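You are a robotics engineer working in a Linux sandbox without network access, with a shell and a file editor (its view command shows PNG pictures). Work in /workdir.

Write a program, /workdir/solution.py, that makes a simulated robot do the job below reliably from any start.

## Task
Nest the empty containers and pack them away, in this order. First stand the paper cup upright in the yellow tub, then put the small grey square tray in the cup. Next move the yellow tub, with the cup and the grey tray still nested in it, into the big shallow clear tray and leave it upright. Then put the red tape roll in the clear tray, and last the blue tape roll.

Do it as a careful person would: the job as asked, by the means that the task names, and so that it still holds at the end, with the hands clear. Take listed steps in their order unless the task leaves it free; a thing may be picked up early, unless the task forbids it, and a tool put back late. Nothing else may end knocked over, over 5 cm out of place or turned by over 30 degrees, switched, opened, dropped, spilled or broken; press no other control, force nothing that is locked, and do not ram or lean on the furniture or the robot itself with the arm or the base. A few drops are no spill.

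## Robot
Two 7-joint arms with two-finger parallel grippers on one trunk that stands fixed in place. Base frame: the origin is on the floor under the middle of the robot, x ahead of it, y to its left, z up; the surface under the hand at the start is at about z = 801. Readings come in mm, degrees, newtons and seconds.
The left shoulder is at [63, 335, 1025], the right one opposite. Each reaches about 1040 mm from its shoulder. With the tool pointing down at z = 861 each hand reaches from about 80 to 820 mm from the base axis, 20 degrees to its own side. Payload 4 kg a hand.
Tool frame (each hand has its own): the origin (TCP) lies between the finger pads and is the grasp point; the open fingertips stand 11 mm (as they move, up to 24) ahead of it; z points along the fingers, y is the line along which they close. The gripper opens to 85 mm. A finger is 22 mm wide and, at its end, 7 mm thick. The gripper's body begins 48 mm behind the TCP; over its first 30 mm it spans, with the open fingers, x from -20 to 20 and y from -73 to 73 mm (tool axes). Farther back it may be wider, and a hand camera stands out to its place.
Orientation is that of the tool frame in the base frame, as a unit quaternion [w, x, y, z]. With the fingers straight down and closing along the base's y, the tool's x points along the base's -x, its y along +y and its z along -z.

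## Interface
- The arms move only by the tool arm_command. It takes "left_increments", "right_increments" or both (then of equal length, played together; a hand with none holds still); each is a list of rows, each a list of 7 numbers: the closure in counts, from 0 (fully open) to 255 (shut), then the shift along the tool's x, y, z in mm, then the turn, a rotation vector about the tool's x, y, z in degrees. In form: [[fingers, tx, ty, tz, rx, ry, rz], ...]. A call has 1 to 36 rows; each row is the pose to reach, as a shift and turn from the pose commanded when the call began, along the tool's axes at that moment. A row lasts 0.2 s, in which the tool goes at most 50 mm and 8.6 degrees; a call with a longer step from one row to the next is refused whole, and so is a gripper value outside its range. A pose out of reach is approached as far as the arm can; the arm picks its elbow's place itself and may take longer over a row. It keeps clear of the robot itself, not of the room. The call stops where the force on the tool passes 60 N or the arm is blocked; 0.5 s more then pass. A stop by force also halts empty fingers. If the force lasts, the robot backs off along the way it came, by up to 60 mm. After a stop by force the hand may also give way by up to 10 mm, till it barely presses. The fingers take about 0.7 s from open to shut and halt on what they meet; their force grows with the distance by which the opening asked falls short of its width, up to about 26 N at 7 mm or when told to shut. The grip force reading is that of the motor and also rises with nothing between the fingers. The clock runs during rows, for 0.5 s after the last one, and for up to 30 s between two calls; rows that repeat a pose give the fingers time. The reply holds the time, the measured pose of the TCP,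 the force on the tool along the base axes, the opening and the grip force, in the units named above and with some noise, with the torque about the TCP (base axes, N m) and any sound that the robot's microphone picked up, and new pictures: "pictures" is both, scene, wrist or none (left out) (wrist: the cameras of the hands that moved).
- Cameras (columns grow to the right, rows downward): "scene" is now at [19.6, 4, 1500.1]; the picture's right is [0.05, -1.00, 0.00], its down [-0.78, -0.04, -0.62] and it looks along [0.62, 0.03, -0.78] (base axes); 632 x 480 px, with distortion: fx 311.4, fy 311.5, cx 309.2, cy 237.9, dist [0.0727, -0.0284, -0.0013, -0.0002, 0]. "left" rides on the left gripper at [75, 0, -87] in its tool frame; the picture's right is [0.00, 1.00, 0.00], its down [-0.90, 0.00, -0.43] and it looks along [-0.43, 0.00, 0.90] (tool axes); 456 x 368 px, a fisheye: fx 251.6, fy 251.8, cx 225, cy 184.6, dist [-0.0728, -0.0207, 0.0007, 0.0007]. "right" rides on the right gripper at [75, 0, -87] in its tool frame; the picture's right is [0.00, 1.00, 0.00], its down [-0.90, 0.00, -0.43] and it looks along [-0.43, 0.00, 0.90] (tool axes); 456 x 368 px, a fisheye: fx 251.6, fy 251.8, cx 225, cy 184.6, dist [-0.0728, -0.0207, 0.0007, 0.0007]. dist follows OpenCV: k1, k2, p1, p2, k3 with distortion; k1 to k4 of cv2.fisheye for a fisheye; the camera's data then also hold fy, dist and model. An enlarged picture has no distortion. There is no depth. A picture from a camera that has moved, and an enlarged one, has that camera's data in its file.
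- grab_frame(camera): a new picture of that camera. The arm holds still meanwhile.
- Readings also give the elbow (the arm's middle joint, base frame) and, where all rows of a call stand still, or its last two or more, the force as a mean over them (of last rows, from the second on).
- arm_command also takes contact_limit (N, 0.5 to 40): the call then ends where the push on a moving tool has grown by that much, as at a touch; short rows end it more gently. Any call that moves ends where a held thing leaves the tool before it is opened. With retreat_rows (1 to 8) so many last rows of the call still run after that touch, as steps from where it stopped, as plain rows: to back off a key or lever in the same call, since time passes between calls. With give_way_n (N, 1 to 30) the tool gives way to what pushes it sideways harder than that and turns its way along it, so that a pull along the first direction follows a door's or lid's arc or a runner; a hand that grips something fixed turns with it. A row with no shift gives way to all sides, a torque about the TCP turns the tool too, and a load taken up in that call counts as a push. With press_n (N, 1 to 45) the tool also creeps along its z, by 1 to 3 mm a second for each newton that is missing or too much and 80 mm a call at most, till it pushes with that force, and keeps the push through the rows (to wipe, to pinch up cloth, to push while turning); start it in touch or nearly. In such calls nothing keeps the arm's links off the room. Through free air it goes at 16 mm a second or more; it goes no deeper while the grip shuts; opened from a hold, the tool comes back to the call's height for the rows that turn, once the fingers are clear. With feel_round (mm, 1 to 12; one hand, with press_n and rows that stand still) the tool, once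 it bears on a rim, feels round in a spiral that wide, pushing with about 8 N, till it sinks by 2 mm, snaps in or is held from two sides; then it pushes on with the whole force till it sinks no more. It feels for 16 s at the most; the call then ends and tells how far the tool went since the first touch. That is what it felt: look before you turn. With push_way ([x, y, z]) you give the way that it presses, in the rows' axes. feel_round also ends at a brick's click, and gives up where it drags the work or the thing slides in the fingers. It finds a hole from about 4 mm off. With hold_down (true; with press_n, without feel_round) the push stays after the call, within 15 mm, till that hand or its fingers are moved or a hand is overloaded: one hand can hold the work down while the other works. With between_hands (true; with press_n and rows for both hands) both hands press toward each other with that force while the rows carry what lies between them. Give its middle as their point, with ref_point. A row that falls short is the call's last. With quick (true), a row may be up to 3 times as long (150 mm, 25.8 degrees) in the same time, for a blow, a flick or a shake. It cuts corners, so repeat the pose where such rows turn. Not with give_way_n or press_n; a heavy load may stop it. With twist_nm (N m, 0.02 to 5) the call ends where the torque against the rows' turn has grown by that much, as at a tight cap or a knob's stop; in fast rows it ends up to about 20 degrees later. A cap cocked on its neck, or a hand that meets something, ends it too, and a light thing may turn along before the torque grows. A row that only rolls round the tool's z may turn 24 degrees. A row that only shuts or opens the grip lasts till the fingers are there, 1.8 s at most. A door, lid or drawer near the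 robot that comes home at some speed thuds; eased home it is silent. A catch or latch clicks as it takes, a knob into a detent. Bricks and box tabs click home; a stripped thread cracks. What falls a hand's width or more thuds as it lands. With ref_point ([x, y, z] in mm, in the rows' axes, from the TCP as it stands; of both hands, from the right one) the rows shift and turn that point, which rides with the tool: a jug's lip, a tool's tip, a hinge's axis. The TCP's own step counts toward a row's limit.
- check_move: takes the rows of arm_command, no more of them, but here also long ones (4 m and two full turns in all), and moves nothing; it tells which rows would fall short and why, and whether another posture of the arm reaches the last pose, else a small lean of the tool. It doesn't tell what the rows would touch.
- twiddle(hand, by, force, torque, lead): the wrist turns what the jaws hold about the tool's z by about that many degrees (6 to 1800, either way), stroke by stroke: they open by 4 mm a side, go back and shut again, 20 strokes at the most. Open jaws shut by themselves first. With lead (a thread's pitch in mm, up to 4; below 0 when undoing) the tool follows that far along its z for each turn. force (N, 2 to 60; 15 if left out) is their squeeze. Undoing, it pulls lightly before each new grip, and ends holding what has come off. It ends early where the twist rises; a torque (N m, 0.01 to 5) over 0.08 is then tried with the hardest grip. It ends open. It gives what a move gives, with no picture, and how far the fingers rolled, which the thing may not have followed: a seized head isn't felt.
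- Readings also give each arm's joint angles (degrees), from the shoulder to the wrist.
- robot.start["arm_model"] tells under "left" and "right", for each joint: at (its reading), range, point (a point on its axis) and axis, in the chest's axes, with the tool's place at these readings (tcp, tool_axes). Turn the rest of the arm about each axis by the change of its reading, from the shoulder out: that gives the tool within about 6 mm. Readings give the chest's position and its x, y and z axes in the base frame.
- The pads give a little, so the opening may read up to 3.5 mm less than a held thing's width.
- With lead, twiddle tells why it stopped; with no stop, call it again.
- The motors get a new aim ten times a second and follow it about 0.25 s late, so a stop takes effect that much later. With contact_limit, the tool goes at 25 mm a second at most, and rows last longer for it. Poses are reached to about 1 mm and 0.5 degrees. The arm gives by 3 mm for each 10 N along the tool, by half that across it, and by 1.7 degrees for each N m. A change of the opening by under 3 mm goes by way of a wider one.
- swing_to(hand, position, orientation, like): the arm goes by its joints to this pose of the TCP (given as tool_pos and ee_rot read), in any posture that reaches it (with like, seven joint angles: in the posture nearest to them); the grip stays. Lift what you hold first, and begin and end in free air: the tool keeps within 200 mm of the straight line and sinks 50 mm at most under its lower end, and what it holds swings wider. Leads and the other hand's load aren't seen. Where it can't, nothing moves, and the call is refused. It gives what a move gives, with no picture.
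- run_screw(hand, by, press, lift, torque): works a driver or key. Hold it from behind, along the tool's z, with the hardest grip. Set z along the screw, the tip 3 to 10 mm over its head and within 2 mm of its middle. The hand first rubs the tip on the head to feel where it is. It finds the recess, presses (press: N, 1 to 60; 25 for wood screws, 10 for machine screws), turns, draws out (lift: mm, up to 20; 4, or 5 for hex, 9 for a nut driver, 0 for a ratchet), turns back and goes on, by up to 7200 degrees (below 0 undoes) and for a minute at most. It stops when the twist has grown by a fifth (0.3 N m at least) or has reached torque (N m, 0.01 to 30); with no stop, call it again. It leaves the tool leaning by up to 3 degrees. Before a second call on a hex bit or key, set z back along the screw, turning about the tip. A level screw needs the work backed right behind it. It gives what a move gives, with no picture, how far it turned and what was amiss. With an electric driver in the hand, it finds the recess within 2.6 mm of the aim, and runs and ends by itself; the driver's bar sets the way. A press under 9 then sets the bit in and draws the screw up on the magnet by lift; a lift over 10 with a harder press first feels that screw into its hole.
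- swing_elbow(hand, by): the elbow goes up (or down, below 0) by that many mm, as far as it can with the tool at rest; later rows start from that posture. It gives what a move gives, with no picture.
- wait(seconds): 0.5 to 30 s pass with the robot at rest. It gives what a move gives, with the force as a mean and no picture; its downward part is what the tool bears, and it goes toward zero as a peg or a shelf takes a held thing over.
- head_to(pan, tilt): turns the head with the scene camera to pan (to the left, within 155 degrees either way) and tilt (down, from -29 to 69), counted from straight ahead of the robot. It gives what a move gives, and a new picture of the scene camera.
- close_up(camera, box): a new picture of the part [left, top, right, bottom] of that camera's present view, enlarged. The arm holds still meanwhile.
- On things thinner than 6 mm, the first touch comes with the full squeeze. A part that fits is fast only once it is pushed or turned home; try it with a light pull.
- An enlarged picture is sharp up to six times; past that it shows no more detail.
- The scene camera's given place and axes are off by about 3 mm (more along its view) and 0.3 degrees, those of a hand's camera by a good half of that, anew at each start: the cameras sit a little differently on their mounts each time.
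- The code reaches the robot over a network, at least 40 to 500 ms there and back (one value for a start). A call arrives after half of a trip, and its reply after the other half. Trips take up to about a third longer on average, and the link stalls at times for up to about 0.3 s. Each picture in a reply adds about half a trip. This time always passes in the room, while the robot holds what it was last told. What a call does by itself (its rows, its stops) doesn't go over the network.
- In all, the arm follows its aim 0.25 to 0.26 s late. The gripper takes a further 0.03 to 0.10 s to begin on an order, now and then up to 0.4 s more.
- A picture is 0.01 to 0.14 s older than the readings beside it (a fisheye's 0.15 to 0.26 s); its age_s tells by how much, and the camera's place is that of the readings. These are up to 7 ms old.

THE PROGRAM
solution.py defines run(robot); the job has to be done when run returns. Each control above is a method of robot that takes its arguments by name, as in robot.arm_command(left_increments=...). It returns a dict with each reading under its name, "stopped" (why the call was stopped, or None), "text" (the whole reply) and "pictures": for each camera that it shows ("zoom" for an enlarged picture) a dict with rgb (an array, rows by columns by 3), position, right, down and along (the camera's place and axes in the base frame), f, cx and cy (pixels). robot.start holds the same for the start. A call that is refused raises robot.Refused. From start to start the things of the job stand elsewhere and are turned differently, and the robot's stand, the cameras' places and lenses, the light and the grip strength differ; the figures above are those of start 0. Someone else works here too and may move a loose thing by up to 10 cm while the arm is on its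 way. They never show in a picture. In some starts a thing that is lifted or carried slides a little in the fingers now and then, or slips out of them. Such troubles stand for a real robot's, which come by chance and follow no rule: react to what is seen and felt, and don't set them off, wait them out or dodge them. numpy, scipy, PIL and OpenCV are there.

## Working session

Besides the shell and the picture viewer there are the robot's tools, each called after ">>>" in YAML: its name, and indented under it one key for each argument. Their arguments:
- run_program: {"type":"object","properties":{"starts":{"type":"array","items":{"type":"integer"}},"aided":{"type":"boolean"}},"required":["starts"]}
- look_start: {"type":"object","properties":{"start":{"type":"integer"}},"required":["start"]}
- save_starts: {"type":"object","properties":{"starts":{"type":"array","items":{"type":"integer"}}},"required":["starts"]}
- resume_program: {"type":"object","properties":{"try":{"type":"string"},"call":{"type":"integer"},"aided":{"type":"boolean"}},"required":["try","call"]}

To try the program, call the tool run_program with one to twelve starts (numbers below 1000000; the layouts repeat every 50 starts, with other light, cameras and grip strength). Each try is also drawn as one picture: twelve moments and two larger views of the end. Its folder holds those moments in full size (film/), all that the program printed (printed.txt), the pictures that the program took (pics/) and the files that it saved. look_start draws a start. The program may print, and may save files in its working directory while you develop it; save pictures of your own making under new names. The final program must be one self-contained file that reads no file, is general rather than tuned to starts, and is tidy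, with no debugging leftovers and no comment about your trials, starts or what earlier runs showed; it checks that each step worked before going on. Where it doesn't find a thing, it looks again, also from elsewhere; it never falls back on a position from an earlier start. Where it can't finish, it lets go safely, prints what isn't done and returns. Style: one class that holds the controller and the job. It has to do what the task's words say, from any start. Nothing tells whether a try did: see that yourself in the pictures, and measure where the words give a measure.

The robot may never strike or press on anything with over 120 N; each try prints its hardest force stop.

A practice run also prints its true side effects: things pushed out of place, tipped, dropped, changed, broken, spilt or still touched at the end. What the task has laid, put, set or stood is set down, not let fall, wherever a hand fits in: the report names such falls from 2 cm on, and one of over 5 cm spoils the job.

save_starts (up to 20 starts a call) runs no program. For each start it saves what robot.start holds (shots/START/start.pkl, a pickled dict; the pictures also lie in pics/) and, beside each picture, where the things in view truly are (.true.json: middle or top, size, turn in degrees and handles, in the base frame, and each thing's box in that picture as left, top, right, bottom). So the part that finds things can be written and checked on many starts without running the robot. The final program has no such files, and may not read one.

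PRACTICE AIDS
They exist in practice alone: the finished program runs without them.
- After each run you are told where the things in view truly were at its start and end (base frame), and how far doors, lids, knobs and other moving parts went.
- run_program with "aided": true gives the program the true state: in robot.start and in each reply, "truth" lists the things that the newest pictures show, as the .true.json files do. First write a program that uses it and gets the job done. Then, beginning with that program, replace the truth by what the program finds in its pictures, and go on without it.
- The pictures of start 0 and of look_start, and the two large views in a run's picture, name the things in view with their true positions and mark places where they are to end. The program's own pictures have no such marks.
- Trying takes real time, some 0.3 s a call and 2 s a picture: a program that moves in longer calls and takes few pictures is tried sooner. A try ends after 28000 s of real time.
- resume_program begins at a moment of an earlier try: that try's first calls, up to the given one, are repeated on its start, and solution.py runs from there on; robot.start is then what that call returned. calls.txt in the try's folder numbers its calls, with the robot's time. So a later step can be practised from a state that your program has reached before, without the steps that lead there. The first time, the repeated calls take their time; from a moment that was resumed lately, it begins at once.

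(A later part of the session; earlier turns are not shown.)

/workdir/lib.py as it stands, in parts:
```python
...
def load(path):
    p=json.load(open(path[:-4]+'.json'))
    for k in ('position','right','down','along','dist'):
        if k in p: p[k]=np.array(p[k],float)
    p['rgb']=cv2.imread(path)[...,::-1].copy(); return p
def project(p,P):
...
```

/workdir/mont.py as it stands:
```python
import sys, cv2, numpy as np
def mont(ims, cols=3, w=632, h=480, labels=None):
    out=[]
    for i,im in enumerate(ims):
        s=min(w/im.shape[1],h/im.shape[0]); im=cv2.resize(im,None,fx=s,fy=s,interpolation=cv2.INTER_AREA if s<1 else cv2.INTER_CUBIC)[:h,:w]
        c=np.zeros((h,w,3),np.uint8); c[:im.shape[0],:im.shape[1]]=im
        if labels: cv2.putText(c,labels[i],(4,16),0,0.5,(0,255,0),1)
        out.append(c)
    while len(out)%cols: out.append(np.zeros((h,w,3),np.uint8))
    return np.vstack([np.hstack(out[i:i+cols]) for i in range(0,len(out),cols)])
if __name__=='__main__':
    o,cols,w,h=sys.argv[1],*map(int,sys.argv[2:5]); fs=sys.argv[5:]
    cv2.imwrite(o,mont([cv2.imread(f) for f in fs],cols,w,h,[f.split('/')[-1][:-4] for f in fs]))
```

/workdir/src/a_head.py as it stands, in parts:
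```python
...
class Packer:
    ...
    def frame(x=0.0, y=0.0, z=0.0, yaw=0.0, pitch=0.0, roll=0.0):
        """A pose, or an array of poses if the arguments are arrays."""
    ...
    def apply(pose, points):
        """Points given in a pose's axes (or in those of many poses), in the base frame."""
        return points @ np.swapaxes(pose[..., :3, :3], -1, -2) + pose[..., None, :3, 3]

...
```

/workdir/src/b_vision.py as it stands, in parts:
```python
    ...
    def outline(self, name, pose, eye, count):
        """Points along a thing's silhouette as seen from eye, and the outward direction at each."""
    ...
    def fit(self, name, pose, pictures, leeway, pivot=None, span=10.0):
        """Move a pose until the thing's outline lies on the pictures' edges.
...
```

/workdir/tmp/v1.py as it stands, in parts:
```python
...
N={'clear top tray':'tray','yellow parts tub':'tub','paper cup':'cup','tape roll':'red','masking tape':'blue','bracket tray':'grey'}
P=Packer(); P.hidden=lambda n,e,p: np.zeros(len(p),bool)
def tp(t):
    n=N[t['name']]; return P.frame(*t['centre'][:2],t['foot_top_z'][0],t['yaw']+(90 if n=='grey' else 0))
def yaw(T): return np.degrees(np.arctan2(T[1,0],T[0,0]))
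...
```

```bash
cd /workdir && cat > tmp/v2.py <<'EOF'
exec(open('tmp/v1.py').read().split("if __name__")[0])
from lib import load
from mont import mont
for i in range(20):
    s=pickle.load(open(f'shots/{i}/start.pkl','rb')); out=''
    for h in('left','right'):
      p=s['pictures'][h]; E=[]
      for t in json.load(open(f'shots/{i}/pics/000_scene.true.json'))['things']:
        if N.get(t['name']) not in('cup','tub','grey','blue'): continue
        n=N[t['name']]; T=tp(t); b=P.fit(n,T,[p],(30,30,0,0,0,20)); E.append(b[0][:2,3]-T[:2,3])
      out+=f" {h} {np.round(np.array(E)).astype(int).tolist()} cam {p['position']-s[h+'_tool_pos']} f {p['f']}"
    print(i,out)
d='runs/005_start0/pics/'; ims=[]
for f,n,T in [('008_right','cup',(391,-54,801,0)),('016_right','cup',(460,106,805,0)),('012_right','tub',(460,106,801,-61)),('021_left','grey',(532,377,801,134)),('025_left','cup',(460,106,805,0)),('032_left','tub',(460,106,801,-61)),('032_left','cup',(462,102,805,0)),('036_left','tray',(946,-34,801,113)),('040_left','tray',(946,-34,801,113)),('044_left','red',(820,390,801,0)),('057_right','blue',(472,-302,801,0)),('061_right','tray',(946,-34,801,113))]:
    p=load(d+f+'.png'); T=P.frame(*T); b=P.fit(n,T,[p],(30,30,0,0,0,20)); c=P.fit(n,T,[p],(30,30,10,0,0,20))
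    print(f,n,b[0][:3,3]-T[:3,3],round(yaw(b[0])-yaw(T),1),round(b[1],2),round(b[2],2),'free z',c[0][:3,3]-T[:3,3],round(c[1],2))
    im=cv2.resize(p['rgb'][...,::-1],None,fx=2,fy=2)
    for u in P.project(p,P.outline(n,c[0],p['position'],90)[0]): cv2.circle(im,tuple(np.round(u*2+.5).astype(int).tolist()),2,(0,255,0),-1)
    ims.append(im)
cv2.imwrite('tmp/a.png',mont(ims,4,490,395))
EOF
python3 tmp/v2.py
```

```text
0  left [[2, -1], [3, 1], [2, 0], [0, -2]] cam [-74.8   1.5  87.8] f 251.6 right [[1, -3], [4, 0], [1, -4], [0, -1]] cam [-75.3   0.7  87.2] f 251.6
1  left [[0, -5], [-1, -4], [0, -4], [0, -6]] cam [-74.5  -0.9  87.6] f 251.6 right [[0, -1], [-2, 0], [-1, 2], [-1, -1]] cam [-74.5  -0.4  87.4] f 251.6
2  left [[1, 3], [0, 2], [0, 2], [1, 3]] cam [-74.    1.1  87.8] f 251.6 right [[-2, -1], [-3, -1], [-5, 0], [-4, -3]] cam [-74.9   1.   87.1] f 251.6
3  left [[3, 0], [2, 1], [0, -1], [5, -4]] cam [-74.7   1.5  87.5] f 251.6 right [[2, -2], [1, 0], [0, 1], [0, -3]] cam [-75.5   0.6  87.2] f 251.6
4  left [[-4, 3], [1, 1], [-3, 1], [-3, 3]] cam [-74.4   0.8  87.4] f 251.6 right [[1, 2], [9, 11], [1, 2], [1, 1]] cam [-74.7   0.5  87.4] f 251.6
5  left [[0, -3], [-1, -3], [-1, -2], [1, -2]] cam [-75.5  -0.8  87.6] f 251.6 right [[-2, -2], [-3, -2], [-3, -1], [-2, -2]] cam [-75.   -0.5  87.4] f 251.6
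6  left [[1, -3], [-1, -2], [2, -1], [2, -9]] cam [-74.6   1.2  87.8] f 251.6 right [[1, 0], [0, 4], [-2, 1], [-2, -3]] cam [-75.4   0.8  87.1] f 251.6
7  left [[0, 4], [7, 2], [1, 2], [1, 3]] cam [-75.1   1.2  87.5] f 251.6 right [[-3, 1], [0, 7], [0, 0], [-3, 2]] cam [-75.6   0.4  87.4] f 251.6
8  left [[0, 0], [0, 2], [1, 0], [0, 3]] cam [-75.8   1.2  87.7] f 251.6 right [[2, 3], [2, 3], [5, 3], [2, 0]] cam [-75.8   0.5  87.2] f 251.6
9  left [[2, -2], [6, 4], [2, 0], [0, 1]] cam [-75.5   0.5  87.9] f 251.6 right [[-2, -2], [7, 6], [-1, 0], [-5, -3]] cam [-75.5   0.3  87.4] f 251.6
10  left [[-5, -4], [-6, -2], [-3, -2], [-6, -3]] cam [-75.9   0.   87.4] f 251.6 right [[1, 0], [-1, 2], [-1, 1], [-1, -3]] cam [-75.4  -0.6  86.9] f 251.6
11  left [[0, 0], [2, 1], [2, 3], [-1, -1]] cam [-74.    1.7  87.6] f 251.6 right [[-1, 2], [-2, 1], [-1, -2], [0, 1]] cam [-75.    0.9  87.2] f 251.6
12  left [[0, -3], [1, -1], [1, -3], [1, -3]] cam [-74.6   0.9  87.9] f 251.6 right [[-3, 0], [2, 6], [-3, 0], [-3, -1]] cam [-75.    0.7  87.2] f 251.6
13  left [[-1, -2], [3, 1], [-4, 1], [-1, -1]] cam [-74.3  -1.   87.7] f 251.6 right [[-1, -4], [3, 3], [-3, -2], [-1, -3]] cam [-74.3  -0.1  87.3] f 251.6
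14  left [[-2, -5], [-3, 1], [-5, 3], [0, -5]] cam [-76.6   0.1  87.8] f 251.6 right [[-2, -1], [-4, -1], [-3, -1], [-4, -5]] cam [-75.8  -0.3  87.2] f 251.6
15  left [[-4, -3], [-2, 2], [-3, 0], [-5, -9]] cam [-76.    0.3  87.5] f 251.6 right [[-3, -2], [-2, -5], [-2, -2], [-3, -2]] cam [-75.7   0.2  87.5] f 251.6
16  left [[-3, 0], [-1, -1], [-2, -2], [-4, 0]] cam [-75.9   0.7  87.5] f 251.6 right [[0, -1], [0, -1], [0, 0], [-1, -1]] cam [-75.5   0.   87.3] f 251.6
17  left [[-2, 1], [-1, -2], [-1, -2], [-1, -1]] cam [-76.2   1.   87.9] f 251.6 right [[-4, 0], [2, 5], [-3, -3], [-3, -2]] cam [-75.7   0.   87.2] f 251.6
18  left [[2, -5], [2, 0], [2, -2], [0, -3]] cam [-76.4  -0.1  87.8] f 251.6 right [[-3, -1], [1, 15], [-3, 1], [-8, -6]] cam [-76.6  -0.8  86.6] f 251.6
19  left [[-2, -7], [-3, -3], [-5, -6], [-3, -5]] cam [-76.7   0.3  88.1] f 251.6 right [[-1, -1], [-1, -5], [-1, -3], [0, -3]] cam [-75.9  -0.4  87.3] f 251.6
008_right cup [-1.8  1.3  0. ] 1.6 0.76 1.0 free z [-2.6  1.4 -1.7] 0.78
016_right cup [-2.6  0.4  0. ] 2.3 0.87 1.0 free z [-1.8  0.5  2. ] 0.88
012_right tub [-3.2  1.5  0. ] 0.3 0.6 1.0 free z [-3.5  1.4 -2.4] 0.65
021_left grey [-1.4  2.5  0. ] 0.1 0.91 1.0 free z [-1.5  2.7 -0.6] 0.91
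025_left cup [-0.7 -1.5  0. ] -2.0 0.63 1.0 free z [-0.4 -1.7  4.3] 0.82
032_left tub [0.3 0.8 0. ] -0.1 0.44 1.0 free z [ 0.3  0.6 -3.2] 0.48
032_left cup [-0.4  2.6  0. ] -0.2 0.98 1.0 free z [-0.5  2.6  0.3] 0.98
036_left tray [ 5.8 -8.5  0. ] -4.0 0.45 1.0 free z [ 4.8 -4.3  3.5] 0.47
040_left tray [-1.3  5.9  0. ] -3.7 0.44 1.0 free z [-4.7  0.9  7.9] 0.79
044_left red [1.3 0.3 0. ] -5.5 0.43 1.0 free z [-1.8  0.   7.3] 0.79
057_right blue [-1.1  2.9  0. ] -0.1 0.44 1.0 free z [ 0.4  3.1 -5.6] 0.81
061_right tray [ 0.3 -1.4  0. ] -0.6 0.57 0.79 free z [ 0.1 -1.4  0.3] 0.56
```

View /workdir/tmp/a.png

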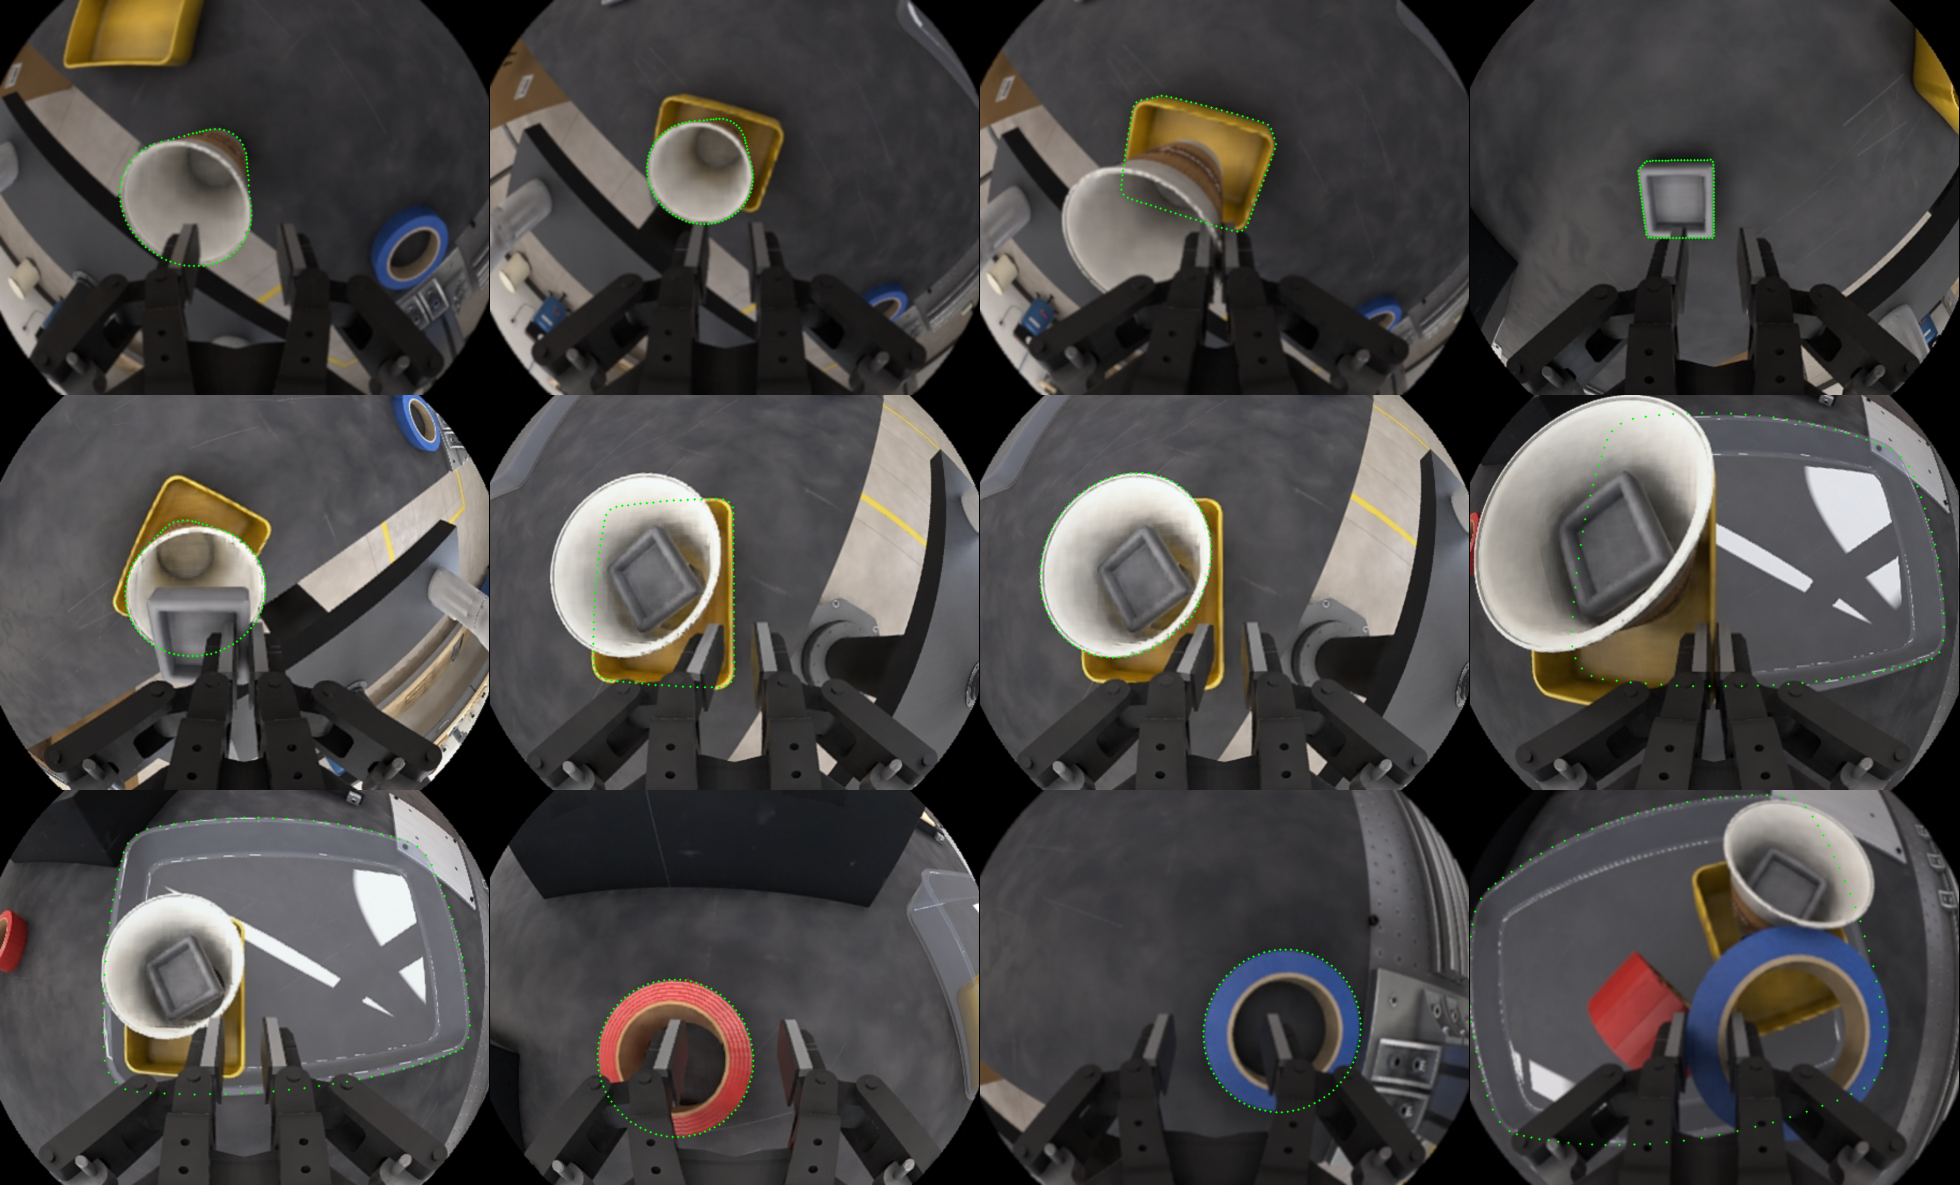

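```bash
cd /workdir && cat > tmp/v3.py <<'EOF'
exec(open('tmp/v1.py').read().split("if __name__")[0])
from lib import load
from mont import mont
ims=[]
L=[]
for i in (0,2,8):
    s=pickle.load(open(f'shots/{i}/start.pkl','rb'))
    for h in('left','right'): L.append((s['pictures'][h],P.frame(*s[h+'_tool_pos'],yaw=180,roll=180)))
L+=[(load('runs/005_start0/pics/004_left.png'),P.frame(350,449.7,1180.1,roll=180)),(load('runs/005_start0/pics/004_right.png'),P.frame(239.9,-300.1,1199.9,roll=180))]
for p,T in L:
        print(inv(T)@np.r_[p['position'],1], np.round(T[:3,:3].T@p['along'],4).tolist())
        im=cv2.resize(p['rgb'][...,::-1],None,fx=3,fy=3,interpolation=cv2.INTER_CUBIC); im=np.clip(im*2.2,0,255).astype(np.uint8)
        for sy in(-1,1):
            for a,b in [((11,42.6,11),(11,42.6,-26)),((-11,42.6,11),(-11,42.6,-26)),((11,42.6,11),(-11,42.6,11)),((11,49.6,11),(11,49.6,-26))]:
                pts=P.apply(T,np.linspace(a,b,8)*[1,sy,1])
                for u in P.project(p,pts): cv2.circle(im,tuple(np.round(u*3+1).astype(int).tolist()),1,(0,255,0),-1)
        ims.append(im[620:1040,200:1160])
cv2.imwrite('tmp/a.png',mont(ims,2,960,420))
EOF
ls runs/005_start0/pics | head -12; python3 tmp/v3.py
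```

```text
000_left.json
000_left.png
000_right.json
000_right.png
000_scene.json
000_scene.png
005_right.json
005_right.png
005_scene.json
005_scene.png
008_right.json
008_right.pngTraceback (most recent call last):
  File "/workdir/tmp/v3.py", line 9, in <module>
    L+=[(load('runs/005_start0/pics/004_left.png'),P.frame(350,449.7,1180.1,roll=180)),(load('runs/005_start0/pics/004_right.png'),P.frame(239.9,-300.1,1199.9,roll=180))]
         ~~~~^^^^^^^^^^^^^^^^^^^^^^^^^^^^^^^^^^^^^
  File "/workdir/lib.py", line 6, in load
    p=json.load(open(path[:-4]+'.json'))
                ~~~~^^^^^^^^^^^^^^^^^^^
FileNotFoundError: [Errno 2] No such file or directory: 'runs/005_start0/pics/004_left.json'
```

View /workdir/tmp/a.png

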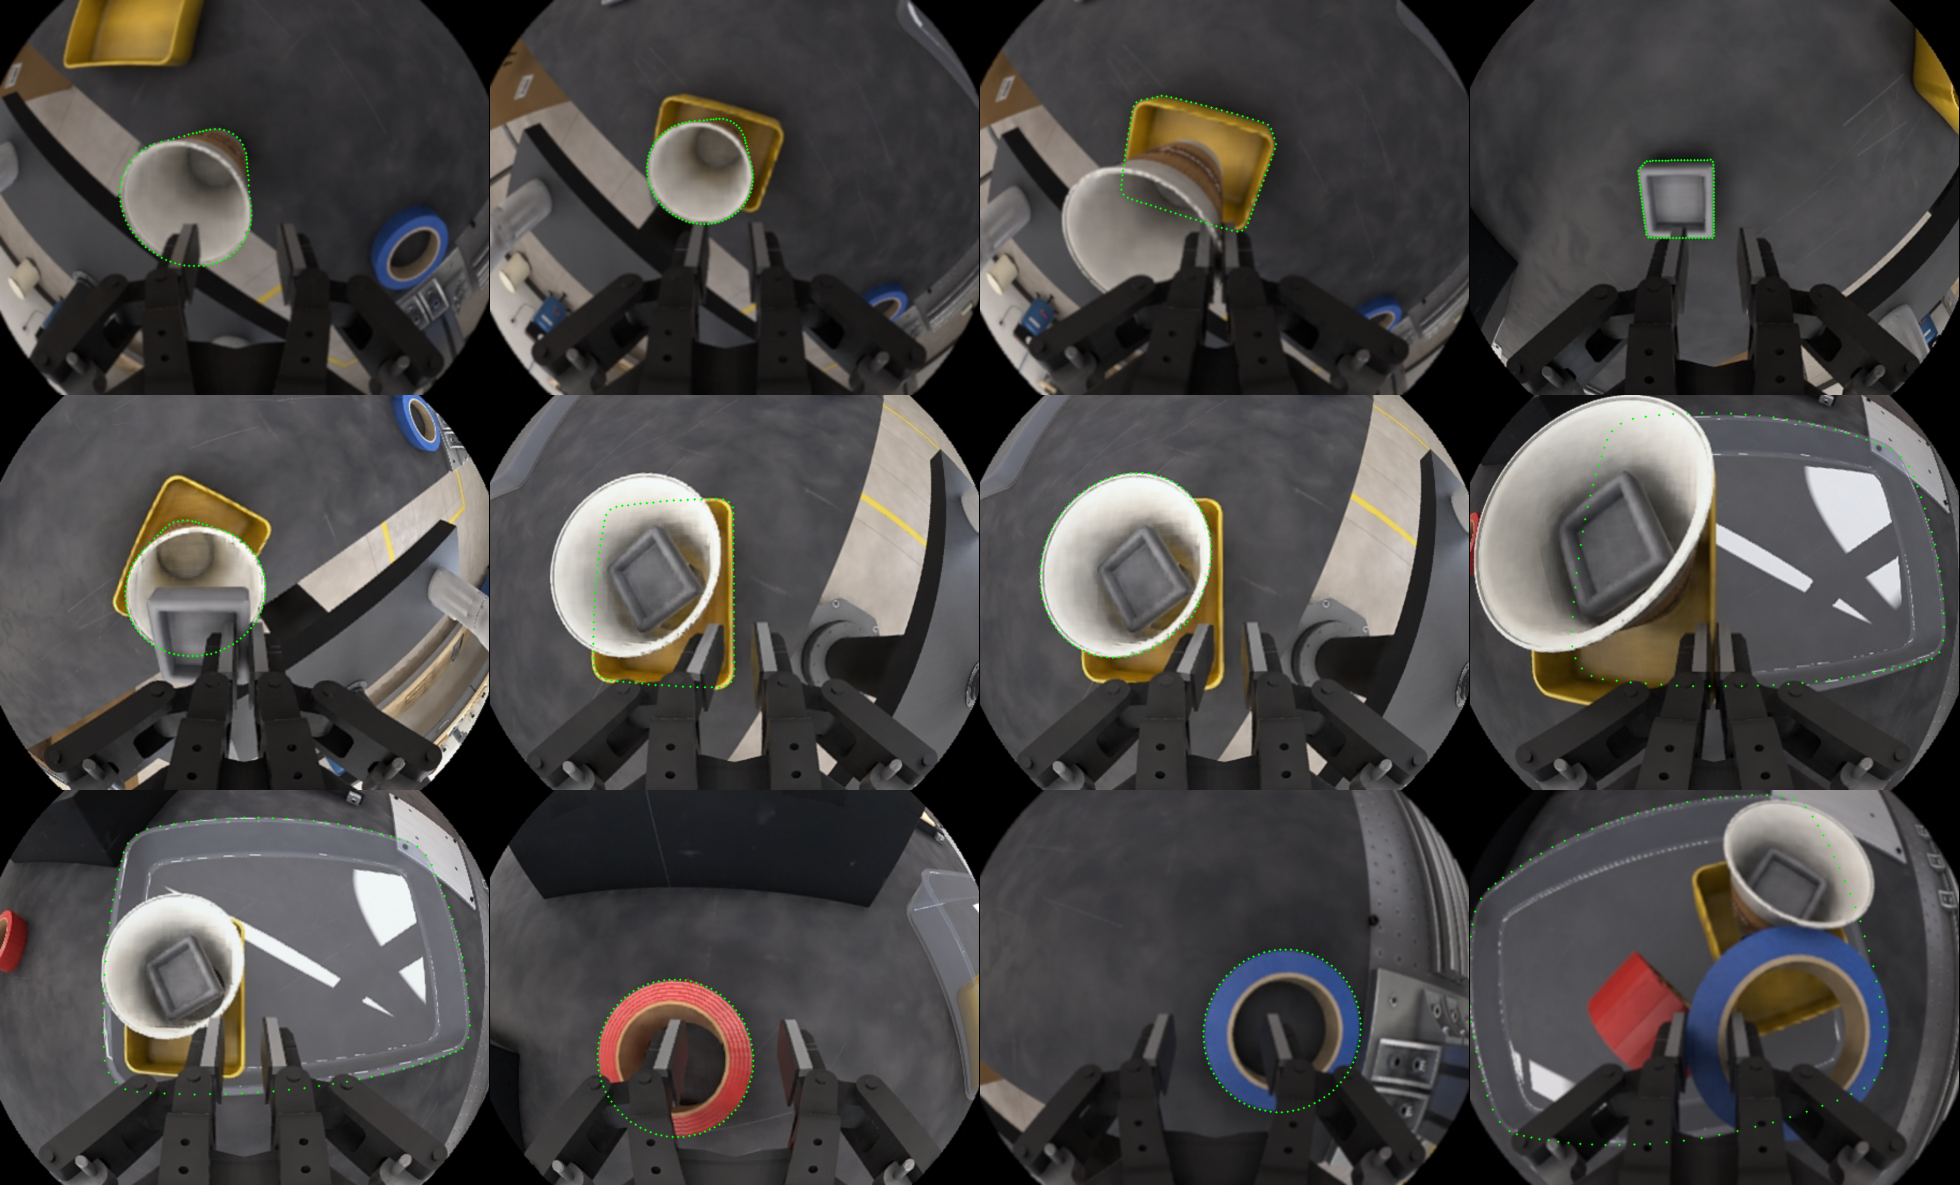

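```bash
cd /workdir && sed -i "s#^L+=.*#L+=[(load('runs/003_start0/pics/016_left.png'),P.frame(502,376.5,900.5,roll=180)),(load('runs/005_start0/pics/005_right.png'),P.frame(239.9,-300.1,1199.9,roll=180))]#" tmp/v3.py && python3 tmp/v3.py
```

```text
[ 74.8   1.5 -87.8   1. ] [-0.4306, -0.0011, 0.9025]
[ 75.3   0.7 -87.2   1. ] [-0.4303, -0.0011, 0.9027]
[ 74.    1.1 -87.8   1. ] [-0.4314, -0.0, 0.9022]
[ 74.9   1.  -87.1   1. ] [-0.4314, -0.0003, 0.9021]
[ 75.8   1.2 -87.7   1. ] [-0.4303, 0.0013, 0.9026]
[ 75.8   0.5 -87.2   1. ] [-0.4301, 0.0009, 0.9027]
[ 75.6  -1.1 -87.5   1. ] [-0.4339, -0.0005, 0.901]
[ 75.   -0.5 -86.8   1. ] [-0.4329, -0.0036, 0.9015]
```

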